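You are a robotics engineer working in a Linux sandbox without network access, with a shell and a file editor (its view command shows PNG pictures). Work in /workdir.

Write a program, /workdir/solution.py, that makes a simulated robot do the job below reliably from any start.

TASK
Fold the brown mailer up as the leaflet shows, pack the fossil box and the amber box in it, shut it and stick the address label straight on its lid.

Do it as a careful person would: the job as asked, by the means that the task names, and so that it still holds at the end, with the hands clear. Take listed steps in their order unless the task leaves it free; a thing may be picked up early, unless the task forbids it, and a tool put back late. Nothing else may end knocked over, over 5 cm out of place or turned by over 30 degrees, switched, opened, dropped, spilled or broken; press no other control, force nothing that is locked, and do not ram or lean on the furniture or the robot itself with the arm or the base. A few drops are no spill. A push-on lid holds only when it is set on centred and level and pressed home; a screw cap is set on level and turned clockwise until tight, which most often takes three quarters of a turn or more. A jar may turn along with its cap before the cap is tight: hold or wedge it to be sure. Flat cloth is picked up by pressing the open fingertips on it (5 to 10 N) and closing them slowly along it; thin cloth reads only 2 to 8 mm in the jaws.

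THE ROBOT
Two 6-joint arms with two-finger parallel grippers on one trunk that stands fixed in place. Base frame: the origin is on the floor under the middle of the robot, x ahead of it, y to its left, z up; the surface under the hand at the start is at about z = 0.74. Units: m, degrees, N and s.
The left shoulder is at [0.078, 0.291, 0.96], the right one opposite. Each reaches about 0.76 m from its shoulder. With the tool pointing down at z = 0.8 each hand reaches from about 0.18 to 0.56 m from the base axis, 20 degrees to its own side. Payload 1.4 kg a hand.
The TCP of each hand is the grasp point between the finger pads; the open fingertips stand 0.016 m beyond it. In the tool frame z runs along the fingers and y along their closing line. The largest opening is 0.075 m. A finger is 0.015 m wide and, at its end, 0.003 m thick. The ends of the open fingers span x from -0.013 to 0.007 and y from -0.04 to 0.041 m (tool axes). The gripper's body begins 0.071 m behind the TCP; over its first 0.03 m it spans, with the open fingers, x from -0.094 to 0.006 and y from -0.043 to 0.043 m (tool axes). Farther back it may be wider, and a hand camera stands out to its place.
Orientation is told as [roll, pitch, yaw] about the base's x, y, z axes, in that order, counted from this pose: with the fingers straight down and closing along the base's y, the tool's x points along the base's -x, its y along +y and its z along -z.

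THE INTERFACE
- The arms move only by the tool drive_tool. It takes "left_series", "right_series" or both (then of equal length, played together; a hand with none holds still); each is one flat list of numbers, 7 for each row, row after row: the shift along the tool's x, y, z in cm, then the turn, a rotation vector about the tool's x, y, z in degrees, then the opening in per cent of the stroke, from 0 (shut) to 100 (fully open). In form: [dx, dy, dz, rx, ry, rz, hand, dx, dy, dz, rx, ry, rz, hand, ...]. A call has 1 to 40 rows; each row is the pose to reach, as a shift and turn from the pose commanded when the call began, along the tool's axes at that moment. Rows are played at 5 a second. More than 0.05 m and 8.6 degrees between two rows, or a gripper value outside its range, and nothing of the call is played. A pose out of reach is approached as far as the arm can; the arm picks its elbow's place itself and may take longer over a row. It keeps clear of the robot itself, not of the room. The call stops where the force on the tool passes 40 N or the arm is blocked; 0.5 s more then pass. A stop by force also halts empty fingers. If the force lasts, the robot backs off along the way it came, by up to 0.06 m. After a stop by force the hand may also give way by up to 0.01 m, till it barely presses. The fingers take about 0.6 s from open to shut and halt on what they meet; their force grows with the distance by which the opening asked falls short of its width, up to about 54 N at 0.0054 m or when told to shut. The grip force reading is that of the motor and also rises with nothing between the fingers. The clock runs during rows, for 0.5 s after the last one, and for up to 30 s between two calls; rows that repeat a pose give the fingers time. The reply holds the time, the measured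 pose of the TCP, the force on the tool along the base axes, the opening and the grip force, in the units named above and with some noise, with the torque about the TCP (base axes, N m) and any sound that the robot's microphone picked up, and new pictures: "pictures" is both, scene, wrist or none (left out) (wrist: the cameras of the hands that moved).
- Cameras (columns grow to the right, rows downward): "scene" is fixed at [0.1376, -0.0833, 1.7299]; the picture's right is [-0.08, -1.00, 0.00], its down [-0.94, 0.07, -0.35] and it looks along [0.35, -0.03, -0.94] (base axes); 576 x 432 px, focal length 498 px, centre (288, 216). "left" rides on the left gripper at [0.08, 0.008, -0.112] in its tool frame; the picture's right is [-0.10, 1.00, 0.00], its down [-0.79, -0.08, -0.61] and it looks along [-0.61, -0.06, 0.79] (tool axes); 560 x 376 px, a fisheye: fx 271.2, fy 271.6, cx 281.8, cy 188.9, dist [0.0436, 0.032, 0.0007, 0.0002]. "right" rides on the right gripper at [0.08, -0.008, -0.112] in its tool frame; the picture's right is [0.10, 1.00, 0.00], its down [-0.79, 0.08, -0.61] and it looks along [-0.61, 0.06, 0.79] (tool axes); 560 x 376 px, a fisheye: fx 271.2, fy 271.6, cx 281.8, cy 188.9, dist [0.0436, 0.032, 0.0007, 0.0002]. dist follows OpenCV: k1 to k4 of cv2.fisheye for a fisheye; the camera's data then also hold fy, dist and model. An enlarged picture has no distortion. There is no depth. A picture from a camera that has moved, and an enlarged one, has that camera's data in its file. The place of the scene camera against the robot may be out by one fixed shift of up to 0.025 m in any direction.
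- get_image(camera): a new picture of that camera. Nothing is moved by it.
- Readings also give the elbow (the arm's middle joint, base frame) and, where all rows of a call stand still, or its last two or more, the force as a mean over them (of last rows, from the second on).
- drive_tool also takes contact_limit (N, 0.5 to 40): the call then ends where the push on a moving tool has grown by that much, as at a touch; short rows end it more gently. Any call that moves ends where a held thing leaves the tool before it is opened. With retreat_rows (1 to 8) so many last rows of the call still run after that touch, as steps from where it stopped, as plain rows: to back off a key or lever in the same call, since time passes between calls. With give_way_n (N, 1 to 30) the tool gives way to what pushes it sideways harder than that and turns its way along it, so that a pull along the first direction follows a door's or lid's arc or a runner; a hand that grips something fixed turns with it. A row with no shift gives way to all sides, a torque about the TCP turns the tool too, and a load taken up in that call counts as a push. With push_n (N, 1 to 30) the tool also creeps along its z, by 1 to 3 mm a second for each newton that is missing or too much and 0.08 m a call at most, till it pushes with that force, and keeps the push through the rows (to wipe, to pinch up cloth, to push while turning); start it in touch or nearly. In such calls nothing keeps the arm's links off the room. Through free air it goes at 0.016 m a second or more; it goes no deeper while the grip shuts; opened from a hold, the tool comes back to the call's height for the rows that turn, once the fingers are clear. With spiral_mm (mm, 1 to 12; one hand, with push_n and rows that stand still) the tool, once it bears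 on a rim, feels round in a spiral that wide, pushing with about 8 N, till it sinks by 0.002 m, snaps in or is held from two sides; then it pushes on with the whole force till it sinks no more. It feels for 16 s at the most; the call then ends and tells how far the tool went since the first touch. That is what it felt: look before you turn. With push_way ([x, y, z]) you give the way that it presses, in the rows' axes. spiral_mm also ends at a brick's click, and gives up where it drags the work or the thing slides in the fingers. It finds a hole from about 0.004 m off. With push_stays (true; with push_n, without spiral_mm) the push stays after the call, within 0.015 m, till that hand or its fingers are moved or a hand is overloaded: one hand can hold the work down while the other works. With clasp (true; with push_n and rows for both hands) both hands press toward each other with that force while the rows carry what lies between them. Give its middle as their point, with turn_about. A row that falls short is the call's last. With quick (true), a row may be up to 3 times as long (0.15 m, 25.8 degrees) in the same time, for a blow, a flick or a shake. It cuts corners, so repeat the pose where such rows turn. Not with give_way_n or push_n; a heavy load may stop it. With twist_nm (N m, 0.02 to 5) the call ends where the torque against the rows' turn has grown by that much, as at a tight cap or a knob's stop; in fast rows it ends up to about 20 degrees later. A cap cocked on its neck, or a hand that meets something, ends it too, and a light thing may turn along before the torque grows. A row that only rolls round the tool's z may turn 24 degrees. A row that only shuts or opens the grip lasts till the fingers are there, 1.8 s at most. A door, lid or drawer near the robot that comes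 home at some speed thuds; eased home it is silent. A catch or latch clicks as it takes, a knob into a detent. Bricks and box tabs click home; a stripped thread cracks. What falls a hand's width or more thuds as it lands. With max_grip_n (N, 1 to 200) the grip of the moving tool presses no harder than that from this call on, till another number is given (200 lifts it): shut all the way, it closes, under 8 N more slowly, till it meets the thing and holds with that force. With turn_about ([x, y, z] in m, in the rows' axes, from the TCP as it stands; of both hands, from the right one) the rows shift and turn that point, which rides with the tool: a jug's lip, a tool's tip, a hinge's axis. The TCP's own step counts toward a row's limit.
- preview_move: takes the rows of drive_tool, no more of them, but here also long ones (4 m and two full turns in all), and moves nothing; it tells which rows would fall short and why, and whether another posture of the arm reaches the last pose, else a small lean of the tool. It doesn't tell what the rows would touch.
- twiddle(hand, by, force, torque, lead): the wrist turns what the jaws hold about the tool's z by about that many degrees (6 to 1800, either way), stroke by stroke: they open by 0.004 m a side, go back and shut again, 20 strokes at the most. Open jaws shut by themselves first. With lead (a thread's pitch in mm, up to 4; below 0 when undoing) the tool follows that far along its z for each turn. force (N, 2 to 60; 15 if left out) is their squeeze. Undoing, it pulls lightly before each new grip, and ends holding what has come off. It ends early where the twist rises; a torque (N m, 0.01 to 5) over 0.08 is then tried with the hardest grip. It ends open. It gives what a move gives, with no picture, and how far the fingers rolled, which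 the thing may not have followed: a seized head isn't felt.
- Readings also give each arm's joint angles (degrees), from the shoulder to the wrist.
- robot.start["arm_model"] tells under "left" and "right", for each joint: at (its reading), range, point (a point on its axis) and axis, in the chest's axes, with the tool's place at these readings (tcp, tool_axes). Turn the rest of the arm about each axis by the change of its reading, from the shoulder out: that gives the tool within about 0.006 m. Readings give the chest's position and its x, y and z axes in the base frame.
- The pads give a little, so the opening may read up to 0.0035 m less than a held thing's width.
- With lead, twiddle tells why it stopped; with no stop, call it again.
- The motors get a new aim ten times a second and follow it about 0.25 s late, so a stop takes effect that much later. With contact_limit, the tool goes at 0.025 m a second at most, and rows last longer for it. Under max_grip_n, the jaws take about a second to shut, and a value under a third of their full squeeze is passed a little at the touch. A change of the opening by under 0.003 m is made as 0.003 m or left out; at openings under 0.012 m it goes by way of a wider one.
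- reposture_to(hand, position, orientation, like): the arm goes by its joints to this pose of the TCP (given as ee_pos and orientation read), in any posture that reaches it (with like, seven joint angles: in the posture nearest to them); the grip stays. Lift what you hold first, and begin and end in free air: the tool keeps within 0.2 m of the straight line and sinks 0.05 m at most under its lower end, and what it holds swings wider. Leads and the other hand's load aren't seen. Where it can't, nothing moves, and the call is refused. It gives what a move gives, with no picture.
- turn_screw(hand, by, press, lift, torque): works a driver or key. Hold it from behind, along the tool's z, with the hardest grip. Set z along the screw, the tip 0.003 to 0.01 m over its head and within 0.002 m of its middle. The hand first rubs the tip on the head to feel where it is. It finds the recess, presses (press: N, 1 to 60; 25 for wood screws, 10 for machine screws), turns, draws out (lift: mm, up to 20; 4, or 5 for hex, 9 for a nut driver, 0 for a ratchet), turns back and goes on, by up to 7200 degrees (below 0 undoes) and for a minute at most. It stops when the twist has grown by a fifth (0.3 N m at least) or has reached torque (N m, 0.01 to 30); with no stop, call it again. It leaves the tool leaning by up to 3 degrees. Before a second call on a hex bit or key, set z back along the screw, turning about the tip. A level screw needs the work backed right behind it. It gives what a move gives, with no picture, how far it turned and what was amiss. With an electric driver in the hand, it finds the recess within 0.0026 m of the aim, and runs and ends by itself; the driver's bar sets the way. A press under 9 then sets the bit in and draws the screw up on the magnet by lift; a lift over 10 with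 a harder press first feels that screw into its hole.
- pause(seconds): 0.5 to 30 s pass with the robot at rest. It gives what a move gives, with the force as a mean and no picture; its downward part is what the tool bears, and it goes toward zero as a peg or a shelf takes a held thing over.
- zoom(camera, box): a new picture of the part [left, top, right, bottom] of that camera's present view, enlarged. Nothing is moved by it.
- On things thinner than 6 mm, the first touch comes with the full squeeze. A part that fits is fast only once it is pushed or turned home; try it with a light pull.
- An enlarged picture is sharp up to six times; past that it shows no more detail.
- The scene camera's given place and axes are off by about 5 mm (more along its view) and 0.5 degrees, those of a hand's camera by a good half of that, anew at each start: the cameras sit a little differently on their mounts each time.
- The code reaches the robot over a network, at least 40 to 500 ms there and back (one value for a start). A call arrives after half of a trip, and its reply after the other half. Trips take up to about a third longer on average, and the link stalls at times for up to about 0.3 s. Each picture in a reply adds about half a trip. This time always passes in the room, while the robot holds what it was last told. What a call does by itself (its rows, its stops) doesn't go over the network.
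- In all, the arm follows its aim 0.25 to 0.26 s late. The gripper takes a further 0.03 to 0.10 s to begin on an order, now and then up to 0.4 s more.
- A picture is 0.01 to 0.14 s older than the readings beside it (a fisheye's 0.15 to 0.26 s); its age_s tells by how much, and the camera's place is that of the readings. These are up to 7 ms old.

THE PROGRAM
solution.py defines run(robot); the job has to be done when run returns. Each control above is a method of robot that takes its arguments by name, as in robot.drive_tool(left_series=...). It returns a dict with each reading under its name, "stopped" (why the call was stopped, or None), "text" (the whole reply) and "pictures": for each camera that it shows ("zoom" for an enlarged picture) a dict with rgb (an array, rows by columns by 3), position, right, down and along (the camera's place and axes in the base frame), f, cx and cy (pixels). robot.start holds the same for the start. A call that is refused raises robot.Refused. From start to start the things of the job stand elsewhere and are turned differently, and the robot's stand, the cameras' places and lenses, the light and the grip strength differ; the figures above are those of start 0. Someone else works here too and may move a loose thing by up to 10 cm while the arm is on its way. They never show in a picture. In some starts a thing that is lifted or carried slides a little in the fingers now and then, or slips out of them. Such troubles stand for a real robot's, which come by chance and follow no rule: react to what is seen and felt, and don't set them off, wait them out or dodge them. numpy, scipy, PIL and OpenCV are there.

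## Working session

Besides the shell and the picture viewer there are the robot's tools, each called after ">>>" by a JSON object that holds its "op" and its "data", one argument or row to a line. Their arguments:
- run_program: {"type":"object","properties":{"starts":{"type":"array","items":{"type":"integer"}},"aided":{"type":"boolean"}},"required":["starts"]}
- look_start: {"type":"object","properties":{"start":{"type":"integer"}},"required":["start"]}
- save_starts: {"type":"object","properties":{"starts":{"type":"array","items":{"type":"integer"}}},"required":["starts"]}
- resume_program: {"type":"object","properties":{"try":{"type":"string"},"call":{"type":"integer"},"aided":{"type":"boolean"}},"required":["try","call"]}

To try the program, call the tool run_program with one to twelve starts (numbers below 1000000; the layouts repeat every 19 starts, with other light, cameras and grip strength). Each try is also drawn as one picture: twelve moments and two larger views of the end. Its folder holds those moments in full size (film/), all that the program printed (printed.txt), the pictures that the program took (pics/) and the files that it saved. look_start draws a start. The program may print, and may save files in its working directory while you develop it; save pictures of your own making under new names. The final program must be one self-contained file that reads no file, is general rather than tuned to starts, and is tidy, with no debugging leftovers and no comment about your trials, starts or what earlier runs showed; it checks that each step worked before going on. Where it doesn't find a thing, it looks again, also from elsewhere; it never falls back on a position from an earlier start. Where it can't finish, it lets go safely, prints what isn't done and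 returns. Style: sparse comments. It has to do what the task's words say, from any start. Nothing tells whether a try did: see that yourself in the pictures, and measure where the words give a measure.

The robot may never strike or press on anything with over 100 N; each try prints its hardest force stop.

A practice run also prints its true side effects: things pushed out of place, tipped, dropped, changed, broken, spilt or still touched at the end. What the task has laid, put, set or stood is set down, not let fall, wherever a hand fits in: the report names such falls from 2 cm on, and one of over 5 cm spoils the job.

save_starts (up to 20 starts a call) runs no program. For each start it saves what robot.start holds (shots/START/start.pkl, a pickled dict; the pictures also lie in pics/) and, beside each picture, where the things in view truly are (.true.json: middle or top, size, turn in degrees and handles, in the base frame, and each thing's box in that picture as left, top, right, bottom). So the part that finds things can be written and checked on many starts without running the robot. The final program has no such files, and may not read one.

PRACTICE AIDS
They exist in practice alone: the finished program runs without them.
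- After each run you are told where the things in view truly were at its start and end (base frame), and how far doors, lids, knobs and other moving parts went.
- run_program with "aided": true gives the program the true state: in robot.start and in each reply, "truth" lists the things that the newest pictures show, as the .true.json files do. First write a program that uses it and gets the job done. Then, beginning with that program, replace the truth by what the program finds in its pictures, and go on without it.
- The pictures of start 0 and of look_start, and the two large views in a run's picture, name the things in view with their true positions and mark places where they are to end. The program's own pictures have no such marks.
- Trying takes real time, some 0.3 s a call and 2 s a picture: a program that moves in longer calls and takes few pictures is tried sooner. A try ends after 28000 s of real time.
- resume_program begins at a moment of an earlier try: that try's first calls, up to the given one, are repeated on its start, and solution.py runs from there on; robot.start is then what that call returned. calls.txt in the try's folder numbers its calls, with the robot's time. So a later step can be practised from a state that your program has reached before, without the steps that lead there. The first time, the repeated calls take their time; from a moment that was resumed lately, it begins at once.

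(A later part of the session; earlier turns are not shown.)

```bash
cd /workdir; cat lg.sh; bash lg.sh 107_start2023 0 215 | cut -c1-210
```

```text
# lg.sh RUN FROM TO
awk -v a=$2 -v b=$3 '{n=($1=="L"||$1=="*")?$2:$1} n+0==n{k=n} k>=a&&k<=b' runs/$1/log.txt | cut -c1-${4:-170} | sed 's/  */ /g;s/\. / /g;s/\.\]/]/g'
* STAGE 0 call 0 t 0 finding the things
 L 3 scene 221/0.94 [460 131 5] err [-1.6 3.4 -0.3] 
 4 look_round<loud l [-65 84 110] err [-0.8 -0.5 -0.8] F [0.1 0.1 0.4] w 75.0
 4 look_round<loud r [ -65 -196 110] err [-2.3 1.1 -0.8] F [ 0.3 -0.2 0.2] w 74.7
 L 6 left 114/0.77 [456 130 5] err [-6.2 1.9 -0.3] tip [-4.8 12.2 -3.7] 
 L 8 right 97/0.71 [462 132 5] err [-0.4 4.3 0 ] tip [-4.9 -0.8 -1.7] 
 9 look_round<loud l [-5 94 70] err [-1.2 0.3 -1.2] F [0 0.1 0.4] w 75.0
 9 look_round<loud r [ -5 -206 70] err [ 0.3 0.2 -0.5] F [-0.1 -0.1 0.3] w 74.7
 L 10 left 142/0.72 [455 133 6] err [-7.2 4.7 0.5] tip [ 3.3 -6.1 5.5] 
 L 11 right 134/0.76 [454 131 5] err [-7.8 3.3 0.5] tip [-0.2 3.5 3.2] 
 L 14 scene 91/0.99 fossil box [594 329 12] err [-10.1 2.8 91 ] 
 L 16 scene 69/0.78 amber box [573 421 12] err [-13.4 1.5 91 ] 
 L 18 scene 108/1.00 address label [ 499 -248 40] err [-3 4.6 0.2] 
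* 18 finding the mailer ok [454 131 5] 
* STAGE 1 call 18 t 29.1 creasing the walls
 plan crease_back {'h': 1} [454.3 130.8 5.4] 32 [378 60 24] [-30 35] 0.5
 plan crease_back {'h': -1} [454.3 130.8 5.4] 29 [378 120 -30] [-30 29.5] 0.5
 plan crease_back {'h': 1} [454.3 130.8 5.4] 32 [378 60 24] [-30 35] 0.5
 19 slide<settle l [-20 120 50] err [0.7 0.4 0.2] F [-0.1 -0.1 -0 ] w 0.0
 19 slide<settle r [ -20 -120 50] err [ 0.4 0.3 -0.4] F [-0.1 -0.1 0.2] w 0.0
 L 20 left 148/0.85 [453 132 5] err [-8.9 3.7 0.5] tip [2.7 1.3 1.6] 
 L 21 right 140/0.75 [454 132 6] err [-8.2 4.2 0.5] tip [1.8 0.4 1.4] 
 22 slide<settle l [-20 120 14] err [-0.6 1.9 -0.8] F [-0.1 -0.3 0.4] w 0.0
 22 slide<settle r [ -20 -120 14] err [-0.4 0.2 -0.7] F [-0.1 -0.1 0.3] w 0.0
 23 slide<settle l [-20 120 2] err [-4.3 2.6 0.6] F [ 0.6 -0.4 -7 ] w 0.0
 23 slide<settle r [ -20 -120 2] err [-3.2 -1 4.5] F [ 1.3 0.9 -8.7] w 0.0
 24 slide<settle l [-52 101 2] err [-1.4 0.1 1.9] F [-2.2 -2 -7.7] w 0.0
 24 slide<settle r [ -51 -143 2] err [4.5 4.1 4.9] F [-2.5 -2.3 -7.1] w 0.0
 L 25 left 133/0.85 [432 112 7] err [-9.9 0.2 0.7] tip [-4.7 -0.5 0.3] 
 L 26 right 154/0.81 [433 114 7] err [-9 2.4 1.1] tip [-3.4 -5.1 -1.4] 
 27 slide<settle l [-77 91 2] err [ 3.2 -1.3 3.4] F [-2.6 -1.9 -8.7] w 0.0
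 27 slide<settle r [ -41 -151 2] err [1.3 2.2 3.4] F [-1.1 -2.9 -7.4] w 0.0
 L 28 left 132/0.84 [411 91 14] err [-11 -1.1 0.8] tip [-8.2 -1.8 -0.6] 
 L 29 right 146/0.77 [410 93 14] err [-11.7 1.6 1 ] tip [-1 -2.9 0.2] 
 30 slide<settle l [-83 91 2] err [ 2.7 -3.1 3.5] F [-2.7 -1.6 -9.1] w 0.0
 30 slide<settle r [ -48 -151 2] err [3.8 0.3 2.6] F [ 0.1 -3.1 -6.8] w 0.0
 L 31 left 124/0.77 [390 69 19] err [-12.2 -1.5 1.4] tip [-7.8 -1.5 -0.5] 
 L 32 right 135/0.74 [388 70 19] err [-14.4 0.4 1.4] tip [-0.6 -2.4 0.6] 
 33 slide<settle l [-67 102 2] err [ 1.5 -0.4 3.2] F [-2.7 -2.1 -9.6] w 0.0
 33 slide<settle r [ -34 -141 2] err [1.6 2.9 3 ] F [-0.2 -2.6 -7.2] w 0.0
 L 34 left 122/0.73 [381 64 23] err [-14.6 0.7 2.1] tip [-5.4 -0.7 -0.1] 
 L 35 right 139/0.75 [380 64 23] err [-15.5 1 0.9] tip [ 0.5 -0.4 0.3] 
 36 slide<settle l [-50 110 20] err [2 0.6 1.6] F [-0.2 -0.5 -1.7] w 0.0
 36 slide<settle r [ -32 -132 20] err [-1 2.4 -0.2] F [ 0.1 -0.5 0.2] w 0.0
 L 38 scene 211/0.89 [385 66 22] err [-10.7 2.8 0.4] 
* 38 moving the mailer ok [385 66 22] 
 39 press_down<crease_back r [ 0 5 43] err [-0.2 1.2 0.4] F [ 0 -0.2 -0 ] w 30.0
 L 40 right 109/0.87 [386 67 22] err [-9.8 4.1 0.4] tip [-2.6 -3.1 -1.1] 
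 41 press_down<crease_back r [ 0 5 20] err [-0.8 0.6 0.7] F [ 0.2 -0 -0.3] w 30.0
 42 press_down<crease_back r [0 5 5] err [-1.7 0.3 2.2] F [ 0.5 0.2 -1 ] w 30.0
 43 bear<press_down r [0 5 3] err [-1.4 0 4.5] F [ 3.7 1.6 -16.9] w 29.8
 44 flick<<genexpr> l [209 101 35] err [ 1.1 -1.2 2.2] F [-0 0.1 -0.6] w 29.7
 L 45 left 98/0.63 [386 68 22] err [-10.2 4.5 0.5] tip [-3.1 -2.7 1.3] 
 46 flick<<genexpr> l [209 101 12] err [ 0.9 -0.5 2.1] F [ 0 -0 -0.6] w 29.7
 47 flick<<genexpr> l [209 101 -1] err [-0 -0.1 2 ] F [ 0.1 -0.1 -0.7] w 29.7
 48 flick<<genexpr> l [200 98 1] err [0.1 0.1 0.8] F [-1.9 -0.7 -1.3] w 29.8
 49 flick<<genexpr> l [200 98 1] err [ 0.9 -1.2 -0.4] F [-4.7 -1.3 -3.7] w 30.1
 50 flick<<genexpr> l [165 97 97] err [-1.8 0.1 2.5] F [-4.6 -2.1 -1.5] w 30.1
 51 flick<<genexpr> l [209 102 44] err [-1.5 0.6 -0.7] F [ 0.1 -0.1 0.1] w 29.7
 L 52 left 99/0.63 [386 68 22] err [-10.3 4.6 0.5] tip [-1.1 -0.5 -0.3] back=7(6)
 L 53 scene 134/0.83 [386 67 22] err [-10.2 4.4 0.5] back=7(6)
 54 under<crease_back l [211 102 46] err [-0.8 -0.2 -0.7] F [0.1 0.1 0.2] w 29.7
 L 55 left 99/0.64 [385 67 23] err [-11 4.2 0.6] tip [-1.2 -0.3 0.2] back=7(6)
 56 under<crease_back l [211 102 24] err [-0.6 -0.1 -0.2] F [0.1 0 0 ] w 29.7
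 57 under<crease_back l [211 102 7] err [ 0.2 -0.4 0.5] F [-0 0 -0.1] w 29.7
 58 under<crease_back l [196 97 7] err [1.6 1.1 0.8] F [-1.4 -0.7 0.5] w 29.8
 59 under<crease_back l [108 97 121] err [ 5.8 -1.3 5 ] F [-2.4 -1.1 -0.4] w 29.8
 60 let_down<crease_back l [187 97 40] err [-1.7 -0.2 0.6] F [ 0 -0.1 -0.2] w 29.8
 61 let_down<crease_back l [202 102 40] err [-2 -0.5 -0.8] F [0.2 0.2 0.2] w 29.7
 L 62 left 91/0.62 [385 67 23] err [-11.2 4.1 0.6] tip [-0.2 -0.8 1.7] back=22(20)
 L 63 scene 141/0.77 [385 67 23] err [-11.2 4 0.6] back=22(20)
* 63 creasing the back wall ok [385 67 23] back=22(20)
 64 press_down<crease_front r [-65 -15 43] err [-1.8 0.8 -0.2] F [ 0.2 -0.2 -0 ] w 0.0
 L 65 right 100/0.81 [385 66 23] err [-10.7 3 0.7] tip [ 0.9 0.7 -0.9] back=22(20)
 66 press_down<crease_front r [-65 -15 20] err [-0.9 -0.4 0.3] F [ 0.2 0.1 -0.3] w 0.0
 67 press_down<crease_front r [-65 -15 5] err [-0.6 -0.1 0.2] F [ 0.1 0 -0.2] w 0.0
 68 bear<press_down r [-65 -15 3] err [-0.8 1 2.5] F [ 2.4 1 -16.3] w 0.0
 69 under<crease_front l [202 102 82] err [-0.6 0.6 -0.4] F [ 0 -0.1 0.1] w 29.7
 L 70 left 105/0.60 [385 66 23] err [-10.5 2.9 0.7] tip [-1.4 0.9 -0.2] back=22(20)
 71 under<crease_front l [202 102 60] err [-0.1 0.1 -0.7] F [-0 0 0.3] w 29.7
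 72 under<crease_front l [202 102 36] err [ 0.9 -1.5 1.6] F [-0 0.1 -0.4] w 29.7
 73 under<crease_front l [187 97 36] err [3.4 2.1 2.1] F [-1.2 -0.8 -0.3] w 29.8
 74 under<crease_front l [106 96 142] err [0.5 0.1 2.4] F [-1.2 -0.7 -0.1] w 29.8
 75 crease_front<loud l [107 93 144] err [-2.7 0.7 0.9] F [-0.6 -0.2 0.8] w 6.1
 76 crease_front<loud l [107 93 144] err [-0.8 0.2 0.7] F [-0.9 -0.1 0.9] w 1.9
 77 crease_front<loud l [ 42 93 203] err [0.8 0 2.5] F [-1.3 -0.4 -0.5] w 1.9
 79 crease_front<loud l [ 60 93 194] err [-2 -0.8 0.7] F [-0.9 0.1 0.4] w 30.4
 80 let_down<crease_front l [161 97 107] err [-2.4 -0.3 0.1] F [ 0.1 -0 0.1] w 30.4
 81 let_down<crease_front l [176 102 107] err [-0.9 -0.9 -0.8] F [0.1 0.3 0.3] w 30.4
 82 lift_off<crease_front r [-65 -15 63] err [-0.1 -0.9 -1.7] F [-0.1 0.1 0.7] w 0.0
 L 83 right 99/0.80 [385 66 23] err [-11.6 2.1 1.7] tip [-0.3 -1.2 0.4] front=16(14) back=22(22) wingL=8(1)
 L 84 left 92/0.60 [385 66 23] err [-11.8 2.4 1.7] tip [-0.5 -0.4 -0.2] front=17(14) back=23(22)
 L 85 scene 143/0.79 [385 66 23] err [-11.6 2.3 1.7] front=17(14) back=23(22)
* 85 creasing the front wall ok [385 66 23] front=17(14) back=23(22)
* STAGE 2 call 86 t 186.7 standing the back wall up
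 plan raise_back {'h': 1} [385.4 66.3 22.7] 18 [366 60 24] [ 5.5 19 ] 0.5
 plan raise_back {'h': -1} [385.4 66.3 22.7] 27 [378 100 -30] [-30 26.9] 0.4
 plan raise_back {'h': -1} [385.4 66.3 22.7] 17 [378 100 -30] [-30 26.9] 0.4
 87 slide<settle l [ 0 120 50] err [-0.9 1.5 -1.4] F [-0.1 -0.1 0.9] w 0.0
 87 slide<settle r [ -20 -120 50] err [-1 -0.5 0.1] F [ 0.1 0.1 -0.1] w 0.0
 L 88 left 111/0.60 [385 67 23] err [-12.5 3 1.7] tip [ 2.6 -1.4 -0.8] front=17(14) back=23
 L 89 right 136/0.80 [384 67 23] err [-12.6 3 1.6] tip [ 0.5 -0.1 1.6] front=16(14) back=23
 90 slide<settle l [ 0 120 14] err [ 0.1 0.3 -1.1] F [-0.2 0.1 1 ] w 0.0
 90 slide<settle r [ -20 -120 14] err [-2 -0.8 -0.7] F [0.2 0.1 0.1] w 0.0
 91 slide<settle l [ 0 120 2] err [-3.7 3.8 1.7] F [ 0.7 -0.7 -8.7] w 0.0
 91 slide<settle r [ -20 -120 2] err [-3.3 -0.7 3.2] F [ 0.8 0.1 -7.8] w 0.0
 92 slide<settle l [ 36 130 2] err [-4.6 2.2 1.6] F [ 4.1 -0.1 -8.1] w 0.0
 92 slide<settle r [-56 -97 2] err [ 6 -1.2 3 ] F [-3 2.5 -6.9] w 0.0
 L 93 left 133/0.73 [384 77 11] err [-14.3 3.6 0.9] tip [6.5 2 1.2] front=15(14) back=23
 L 94 right 106/0.65 [384 77 11] err [-14.4 4.1 1.9] tip [-0.5 -2.2 0.2] front=15(14) back=23
 95 slide<settle l [ 46 128 2] err [ 2.9 -1.7 2.2] F [ 3.2 -0.1 -7.1] w 0.0
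 95 slide<settle r [-71 -88 2] err [5 2.1 3.7] F [-2.7 2.3 -7.4] w 0.0
 L 96 left 130/0.69 [385 87 -5] err [-16 2.6 0.9] tip [10.2 1.6 0.7] front=15(15) back=23
 L 97 right 129/0.76 [386 88 -5] err [-15 3.7 1.1] tip [-2.3 -1.5 -0.4] front=16(15) back=22
 98 slide<settle l [ 49 122 2] err [ 6.7 -2.9 2.2] F [ 2.6 -0.5 -6.3] w 0.0
 98 slide<settle r [-87 -80 2] err [4.5 4.4 4.2] F [-2.8 2.2 -7.5] w 0.0
 L 99 left 134/0.71 [383 94 -22] err [-17.8 1.9 0.9] tip [10.5 2.2 1 ] front=15(15) back=22
 L 100 right 133/0.78 [385 96 -22] err [-16.2 4 1.3] tip [-2.3 -2.6 -0.8] front=15(15) back=22
 101 slide<settle l [ 23 124 20] err [-1.3 -0.7 -0.8] F [0.1 0.1 0.3] w 0.0
 101 slide<settle r [ -54 -104 20] err [ 0.5 -0.9 -0.8] F [-0.1 0 0.4] w 0.0
 L 103 scene 217/0.91 [387 96 -22] err [-13.6 4.2 0.7] front=15 back=22
 plan raise_back {'h': -1} [387.4 96.2 -22.3] 17 [378 140 -30] [-2.5 27.7] 0.4
 104 slide<settle l [-20 120 50] err [ 0.2 -0.2 1.1] F [ 0.2 -0 -0.7] w 0.0
 104 slide<settle r [ -20 -120 50] err [ 0.2 -0.8 -0.9] F [-0.1 0 0.4] w 0.0
 L 105 left 152/0.81 [386 97 -22] err [-14.7 4.5 0.7] tip [ 1.5 1.1 -0.2] front=15(15) back=22
 L 106 right 150/0.88 [387 96 -22] err [-14.4 4.4 0.7] tip [-0.9 1 0.9] front=15(15) back=21
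 107 slide<settle l [-20 120 14] err [-0.2 -0.2 1.2] F [ 0.3 -0 -0.9] w 0.0
 107 slide<settle r [ -20 -120 14] err [ 0.1 0.8 -0.3] F [-0 -0.2 0.3] w 0.0
 108 slide<settle l [-20 120 2] err [-4.3 -1.1 2.8] F [ 1.2 -0.2 -8.9] w 0.0
 108 slide<settle r [ -20 -120 2] err [-1.5 -2.6 3.5] F [ 0.4 0.8 -8.4] w 0.0
 109 slide<settle l [-33 158 2] err [ 1.6 -2.2 3 ] F [-0.6 3.6 -7.6] w 0.0
 109 slide<settle r [-62 -82 2] err [ 5.7 -3.8 4.5] F [-3.1 3.5 -8.6] w 0.0
 L 110 left 147/0.73 [380 131 -29] err [-16.6 7.4 1 ] tip [-2.3 4.3 1.6] front=15(15) back=22
 L 111 right 105/0.64 [381 131 -29] err [-15.8 5.6 1.5] tip [-2.6 1.2 -1.3] front=15(15) back=22
 112 slide<settle l [-31 131 2] err [ 2.8 -2.8 4.5] F [-1.2 2.9 -8.4] w 0.0
 112 slide<settle r [ -37 -110 2] err [ 1.8 -2 3.7] F [-3.4 3.1 -8.1] w 0.0
 L 113 left 149/0.74 [379 136 -30] err [-15.9 6.1 1 ] tip [0.1 0.5 0.2] front=15(15) back=22
 L 114 right 109/0.67 [379 136 -30] err [-15.8 6 1.1] tip [-0.7 0.2 -0.4] front=15(15) back=22
 115 slide<settle l [-27 124 22] err [ 0.9 -3.8 1.1] F [-0.2 0.7 -0.4] w 0.0
 115 slide<settle r [ -28 -117 20] err [ 2.8 -1.3 -1.2] F [-0.5 0 0.4] w 0.0
 L 117 scene 211/0.88 [381 134 -30] err [-14.3 4.4 1.1] front=15(15) back=22
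* 117 moving the mailer ok [381 134 -30] front=15(15) back=22
 118 press_down<hold_side l [-15 186 43] err [ 1.2 -1.1 0.4] F [-0.2 0.2 -0.2] w 30.4
 L 119 left 150/0.81 [381 135 -30] err [-13.9 5.1 1 ] tip [ 0.5 -2.1 0.8] front=15(15) back=22(20)
 120 press_down<hold_side l [-15 186 20] err [ 1.5 -0.1 0.6] F [-0.2 0.1 -0.2] w 30.4
 121 press_down<hold_side l [-15 186 5] err [ 0.2 -0.3 0.2] F [-0 0.1 -0.1] w 30.4
 122 bear<press_down l [-15 186 3] err [ 0.8 0.5 -2 ] F [ -0.1 -0.2 -21.1] w 30.4
 123 under<raise_back r [ 202 -102 123] err [-1.6 0.7 0 ] F [ 0.2 -0.2 0.1] w 0.0
 L 124 right 116/0.79 [382 136 -30] err [-13.1 5.6 1.1] tip [-3.8 -0.7 1 ] front=15 back=21
 125 under<raise_back r [ 202 -102 81] err [-2.6 1.1 1.6] F [ 0.4 -0.1 -0.4] w 0.0
 L 126 right 117/0.78 [381 136 -30] err [-13.6 5.6 1 ] tip [-1.1 0.9 0.7] front=15 back=21
 127 under<raise_back r [ 203 -102 58] err [-4.6 1.7 2.1] F [ 0.7 -0.2 -0.4] w 0.0
 128 under<raise_back r [ 203 -102 38] err [-1.3 0.9 0.4] F [ 0.2 -0.2 -0 ] w 0.0
 129 under<raise_back r [194 -99 38] err [-2.7 -1.5 -0.2] F [-1 0.7 0.2] w 0.0
 130 under<raise_back r [ 98 -99 127] err [-0 2.2 4.9] F [-2 1.3 -0.8] w 0.0
 131 raise_back<loud r [ 48 -92 129] err [-5.4 -2.2 0.2] F [-1.7 1.2 -1.1] w 0.0
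 132 raise_back<loud r [ 8 -85 97] err [-1.4 2.2 1.3] F [-1.8 0.3 -1.1] w 0.0
 133 raise_back<loud r [-25 -85 73] err [ 3.9 -2.8 -2 ] F [-2 0.6 -2.2] w 0.0
 135 raise_back<loud r [ 129 -106 154] err [ 0.2 -1.1 -1.3] F [-0.1 0.1 0.2] w 0.0
 136 raise_back<loud r [ 129 -186 154] err [2.7 1 2.3] F [-0.3 0.4 -0.7] w 0.0
 L 138 scene 166/0.74 [381 135 -30] err [-12.6 5.5 1 ] front=15(15) back=82(81)
* 138 raising the back wall ok [381 135 -30] front=15(15) back=82(81)
 139 press_back<loud r [ 88 -156 116] err [ 0.3 -1.7 -2.6] F [-0.1 0.3 0.4] w 0.0
 L 140 right 129/0.69 [381 136 -30] err [-13.2 5.8 1 ] tip [1.9 2.7 2.7] front=15 back=83
 141 press_back<loud r [ 76 -66 46] err [ 2.2 -2.3 -0.9] F [-0.6 1.1 -0.4] w 0.0
 142 press_back<loud r [ 27 -66 41] err [-7.1 -8.2 -1.7] F [-4.1 1.3 -5.4] w 0.0
 L 143 scene 71/0.46 [405 178 -31] err [11 48 0.5] front=15 back=127(139) earBL=-8(-5) earBR=-6(-5)
 144 press_back<loud r [ 24 -66 38] err [ -7.9 -53.1 -6.2] F [ -4.9 7.6 -10.4] w 0.0
 L 145 scene FAILED 26/0.17 [405 178 -31] err [11 48 0.5] front=15 back=138(147) earBL=-8(-24) earBR=-8(-24)
 146 press_back<loud r [ 23 -66 38] err [ -9.1 -53.2 -7.7] F [ -4.9 7.3 -11.4] w 0.0
 L 147 scene FAILED 28/0.18 [405 178 -31] err [11 48 0.5] front=15 back=138(150) earBL=-8(-34) earBR=-8(-34)
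 148 press_back<loud r [ 23 -66 37] err [-10.6 -52.8 -11.3] F [ -4.7 6.8 -11.6] w 0.0
 L 149 scene FAILED 35/0.23 [405 178 -31] err [11 48 0.5] front=15 back=138(156) earBL=-8(-52) earBR=-8(-52)
 150 press_back<loud r [ 22 -66 37] err [-12.4 -52.6 -16.1] F [ -4.4 6.1 -11.5] w 0.0
 L 151 scene 66/0.36 [382 140 -30] err [-11.7 10 0.7] front=15 back=138(162) earBL=-5 earBR=-8(-75)
 152 press_back<loud r [ 22 -66 36] err [-13.1 -11.2 -13 ] F [ -3.4 -0.6 -10.1] w 0.0
 L 153 scene FAILED 46/0.26 [382 140 -30] err [-11.7 10 0.7] front=15 back=138(159) earBL=-8 earBR=-8(-74)
 154 press_back<loud r [ 21 -66 36] err [-12.5 -12.2 -13.1] F [ -3.7 -0.3 -12 ] w 0.0
 L 155 scene 56/0.32 [382 138 -30] err [-11.8 8 0.5] front=15 back=138(160) earBL=-8 earBR=-7(-74)
 156 press_back<loud r [ 20 -66 35] err [-13.1 -10.3 -12.9] F [ -3.7 -0.6 -13.5] w 0.0
 158 press_back<loud r [ 65 -66 48] err [-0.3 -1.5 -3.1] F [ 0.1 -0.2 0.7] w 0.0
 159 press_back<loud r [ 48 -196 155] err [0.7 1.7 1.5] F [ 0 -0.5 -0.1] w 0.0
 L 162 scene 210/0.82 [381 137 -30] err [-11.7 6.2 1.6] front=16(15) back=99 earBL=-8 earBR=-9
* 162 setting the back wall ok [381 137 -30] front=16(15) back=99 earBL=-8 earBR=-9
* STAGE 3 call 162 t 422.4 standing the front wall up
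 plan raise_front {'h': 1} [381.3 137.2 -30.4] 33 [426 100 -12] [-30 28.1] 0.4
 plan raise_front {'h': -1} [381.3 137.2 -30.4] 28 [438 80 18] [-30 36] 0.3
 plan raise_front {'h': 1} [381.3 137.2 -30.4] 33 [426 100 -12] [-30 28.1] 0.3
 163 slide<settle l [-20 120 50] err [3.7 0.3 1.2] F [-0.5 0.1 -0.1] w 0.0
 163 slide<settle r [ -20 -120 50] err [-0.5 0.5 -1 ] F [ 0.1 -0.2 0.5] w 0.0
 L 164 left 138/0.70 [379 136 -30] err [-13.8 6.3 1.6] tip [2.5 2.8 0.1] front=16 back=99 earBL=-8(-42) earBR=-9
 L 165 right 134/0.71 [379 136 -30] err [-13.7 6.1 1.6] tip [-1.2 0.2 -0.8] front=16 back=99 earBL=-8(-42) earBR=-9
* TROUBLE 166 moving the mailer : something is in the way of the left hand ['<lambda>', 'settle', 'slide', 'go']
 167 withdraw<recover l [-20 120 14] err [ 2.3 -4 -0.6] F [-0.7 0.8 0.9] w 25.0
 168 withdraw<recover l [-28 135 80] err [ 0.4 -2.7 1.1] F [-0 0.5 -0.5] w 25.0
 170 withdraw<recover r [ -20 -120 14] err [-0.5 3.7 -0.6] F [ 0.1 -0.6 0.8] w 26.0
 171 withdraw<recover r [ -20 -128 83] err [-0.3 -1.1 -1.7] F [ 0 -0 0.7] w 26.0
 L 173 scene 216/0.83 [381 135 -31] err [-13.1 4.1 0.6] front=16(15) back=96 earBL=-8 earBR=-9
 plan raise_front {'h': 1} [380.9 135.1 -31.4] 33 [426 100 -12] [-30 28.5] 0.4
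 174 slide<settle l [-20 120 50] err [ 1.2 -1.1 -0.5] F [-0.3 0.3 0.5] w 0.0
 174 slide<settle r [ -20 -120 50] err [ 0.7 0.8 -0.9] F [-0.1 -0.2 0.6] w 0.0
 L 175 left 120/0.60 [379 136 -31] err [-14.8 5.3 0.6] tip [ 2.8 -0.6 -0.2] front=17 back=96 earBL=-8(-42) earBR=-9
 L 176 right 122/0.61 [380 136 -31] err [-14.4 5 0.7] tip [-1.5 -0.7 -0.6] front=16 back=95 lid=-3 earBL=-8(-42) earBR=-9
 177 slide<settle l [-20 120 14] err [ 0.7 -1.9 -0.2] F [-0.2 0.4 0.3] w 0.0
 177 slide<settle r [ -20 -120 14] err [0.8 4.2 0.1] F [-0.1 -0.6 0.5] w 0.0
 178 slide<settle l [-20 120 2] err [-2.9 -1.7 3 ] F [ 0.9 0.1 -8.3] w 0.0
 178 slide<settle r [ -20 -120 2] err [-2.5 -2.5 4.3] F [ 0.5 0.9 -8.6] w 0.0
 179 slide<settle l [-10 106 2] err [ 5 -0.1 4.4] F [ 2.2 -2.2 -7.9] w 0.0
 179 slide<settle r [ 44 -129 2] err [-0.8 -0.6 2.8] F [ 3.5 0.2 -7.5] w 0.0
 L 180 left 134/0.69 [404 114 -23] err [-14 4.8 0.6] tip [ 2.3 -1.8 0.1] front=16 back=95 lid=-3 earBL=-8(-42) earBR=-9(-42)
 L 181 right 141/0.77 [404 114 -23] err [-13.8 5.3 0.7] tip [ 1 -0.5 0.4] front=16 back=94 lid=-4 earBL=-8(-42) earBR=-9(-42)
 182 slide<settle l [-17 105 2] err [ 3.3 -3.6 4.8] F [ 1.3 -2.5 -8.5] w 0.0
 182 slide<settle r [ 45 -127 2] err [ 0.5 -1.5 1.9] F [ 3.3 0.4 -7 ] w 0.0
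 L 183 left 146/0.70 [422 98 -15] err [-13.8 5.5 1.4] tip [ 0.1 -1.4 -0.3] front=15 back=94 lid=-4 earBL=-8(-42) earBR=-9(-42)
 L 184 right 120/0.69 [422 99 -15] err [-13.9 5.8 1.3] tip [ 1.1 -0.1 0.7] front=15 back=94 lid=-4 earBL=-8(-42) earBR=-9(-42)
 185 slide<settle l [-20 113 21] err [0.2 1.3 0.8] F [ 0.2 -0.3 -0.6] w 0.0
 185 slide<settle r [ 5 -123 20] err [-1.1 -1.8 -0.1] F [ 0.1 0.2 -0.2] w 0.0
 L 187 scene 176/0.69 [422 98 -15] err [-13.1 5.4 1.2] front=15 back=94 lid=-4 earBL=-8 earBR=-9
* 187 moving the mailer ok [422 98 -15] front=15 back=94 lid=-4 earBL=-8 earBR=-9
 188 press_down<raise_front r [ -3 -50 43] err [-3.1 0.4 -0.4] F [ 0.4 -0.1 -0 ] w 43.0
 L 189 right 156/0.66 [422 98 -15] err [-13.1 5 1.2] tip [-1.2 -0.5 -0.8] front=15(15) back=94(82) lid=-4(-0) earBL=-8(-42) earBR=-9(-42)
 190 press_down<raise_front r [ -3 -50 20] err [-2.9 0.6 0.8] F [ 0.5 0.2 -0.5] w 43.0
 191 press_down<raise_front r [ -3 -50 5] err [-1.2 1.3 4.7] F [ 0.7 1.3 -2.4] w 43.0
 192 bear<press_down r [ -3 -50 3] err [-3.2 3 6.4] F [ -1.3 1.4 -17.5] w 43.0
 193 under<raise_front l [-123 56 87] err [-0.2 -1.4 -0.3] F [-0.4 0.5 0.8] w 30.1
 L 194 left 100/0.59 [420 99 -15] err [-16.2 6.4 1.4] tip [ 2.9 0.6 -0.9] front=15(15) back=94(82) lid=-4(-0) earBL=-8 earBR=-9(-42)
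 195 under<raise_front l [-123 56 45] err [-1.3 -1 -1.7] F [-1.2 0.8 2.8] w 30.1
 L 196 left 118/0.63 [420 99 -15] err [-16.3 6.4 1.4] tip [-0.7 -0.1 -0.6] front=15(15) back=94(82) lid=-4(-0) earBL=-8 earBR=-9(-42)
 197 under<raise_front l [-122 56 23] err [-1.3 -1.5 -0.7] F [-0.4 0.6 1 ] w 30.1
 198 under<raise_front l [-122 56 7] err [-0.7 -1 -0.1] F [ 0.1 0.2 -0.1] w 30.1
 199 under<raise_front l [-106 56 7] err [ 0.7 -0.8 1 ] F [ 2 -0.1 -0 ] w 30.4
 200 under<raise_front l [-58 56 42] err [9.7 1.6 1.6] F [ 4.3 -0.2 0.2] w 30.6
 201 raise_front<loud l [-54 58 10] err [6.5 2.6 0.4] F [ 2.3 -0.4 -2.8] w 8.1
 202 raise_front<loud l [-54 58 10] err [6.5 2 0.1] F [-1 -0.2 -2.4] w 2.2
 203 raise_front<loud r [ -1 -191 113] err [0.9 0.2 1.1] F [-0 0.3 -0.5] w 43.0
 205 bear<raise_front l [-54 58 7] err [5.7 0.8 1.5] F [ -0.7 -0.1 -17.1] w 2.1
 L 206 scene 114/0.56 [425 101 -15] err [-17.7 5.8 0.7] back=94(82) lid=-4(-0) earBL=-8(-42) earBR=-9
* 206 raising the front wall ok [425 101 -15] back=94(82) lid=-4(-0) earBL=-8(-42) earBR=-9
* STAGE 4 call 206 t 544.9 folding the first side
* 206 moving the mailer ok [425 101 -15] back=94(82) lid=-4(-0) earBL=-8(-42) earBR=-9
 208 turn_ear<back_ear r [ 77 -144 85] err [-2.7 1 0.2] F [ 0.5 0.1 -0.3] w 0.0
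 L 209 right 105/0.48 [428 100 -15] err [-15.4 5.3 0.8] tip [-10.3 4.1 5.9] back=93(82) lid=-5 earBL=-8 earBR=-9(-42)
 210 turn_ear<back_ear r [ 77 -119 25] err [-0.9 -0.5 -0.6] F [ 0.2 0.3 -0.2] w 0.0
 211 turn_ear<back_ear r [ 42 -59 27] err [6.8 3.4 7.6] F [ 1 0.7 -0.7] w 0.0
 212 insist<turn_ear r [ 42 -59 27] err [7.1 4.2 8 ] F [ 0.5 0.3 -0.2] w 0.0
 214 turn_ear<back_ear r [ 31 -100 28] err [-0.5 -1.3 -1.7] F [-0.1 -0 0.3] w 0.0
 215 turn_ear<back_ear r [ 6 -150 128] err [0.7 0.3 1.3] F [ 0.2 0.4 -0.5] w 0.0
```

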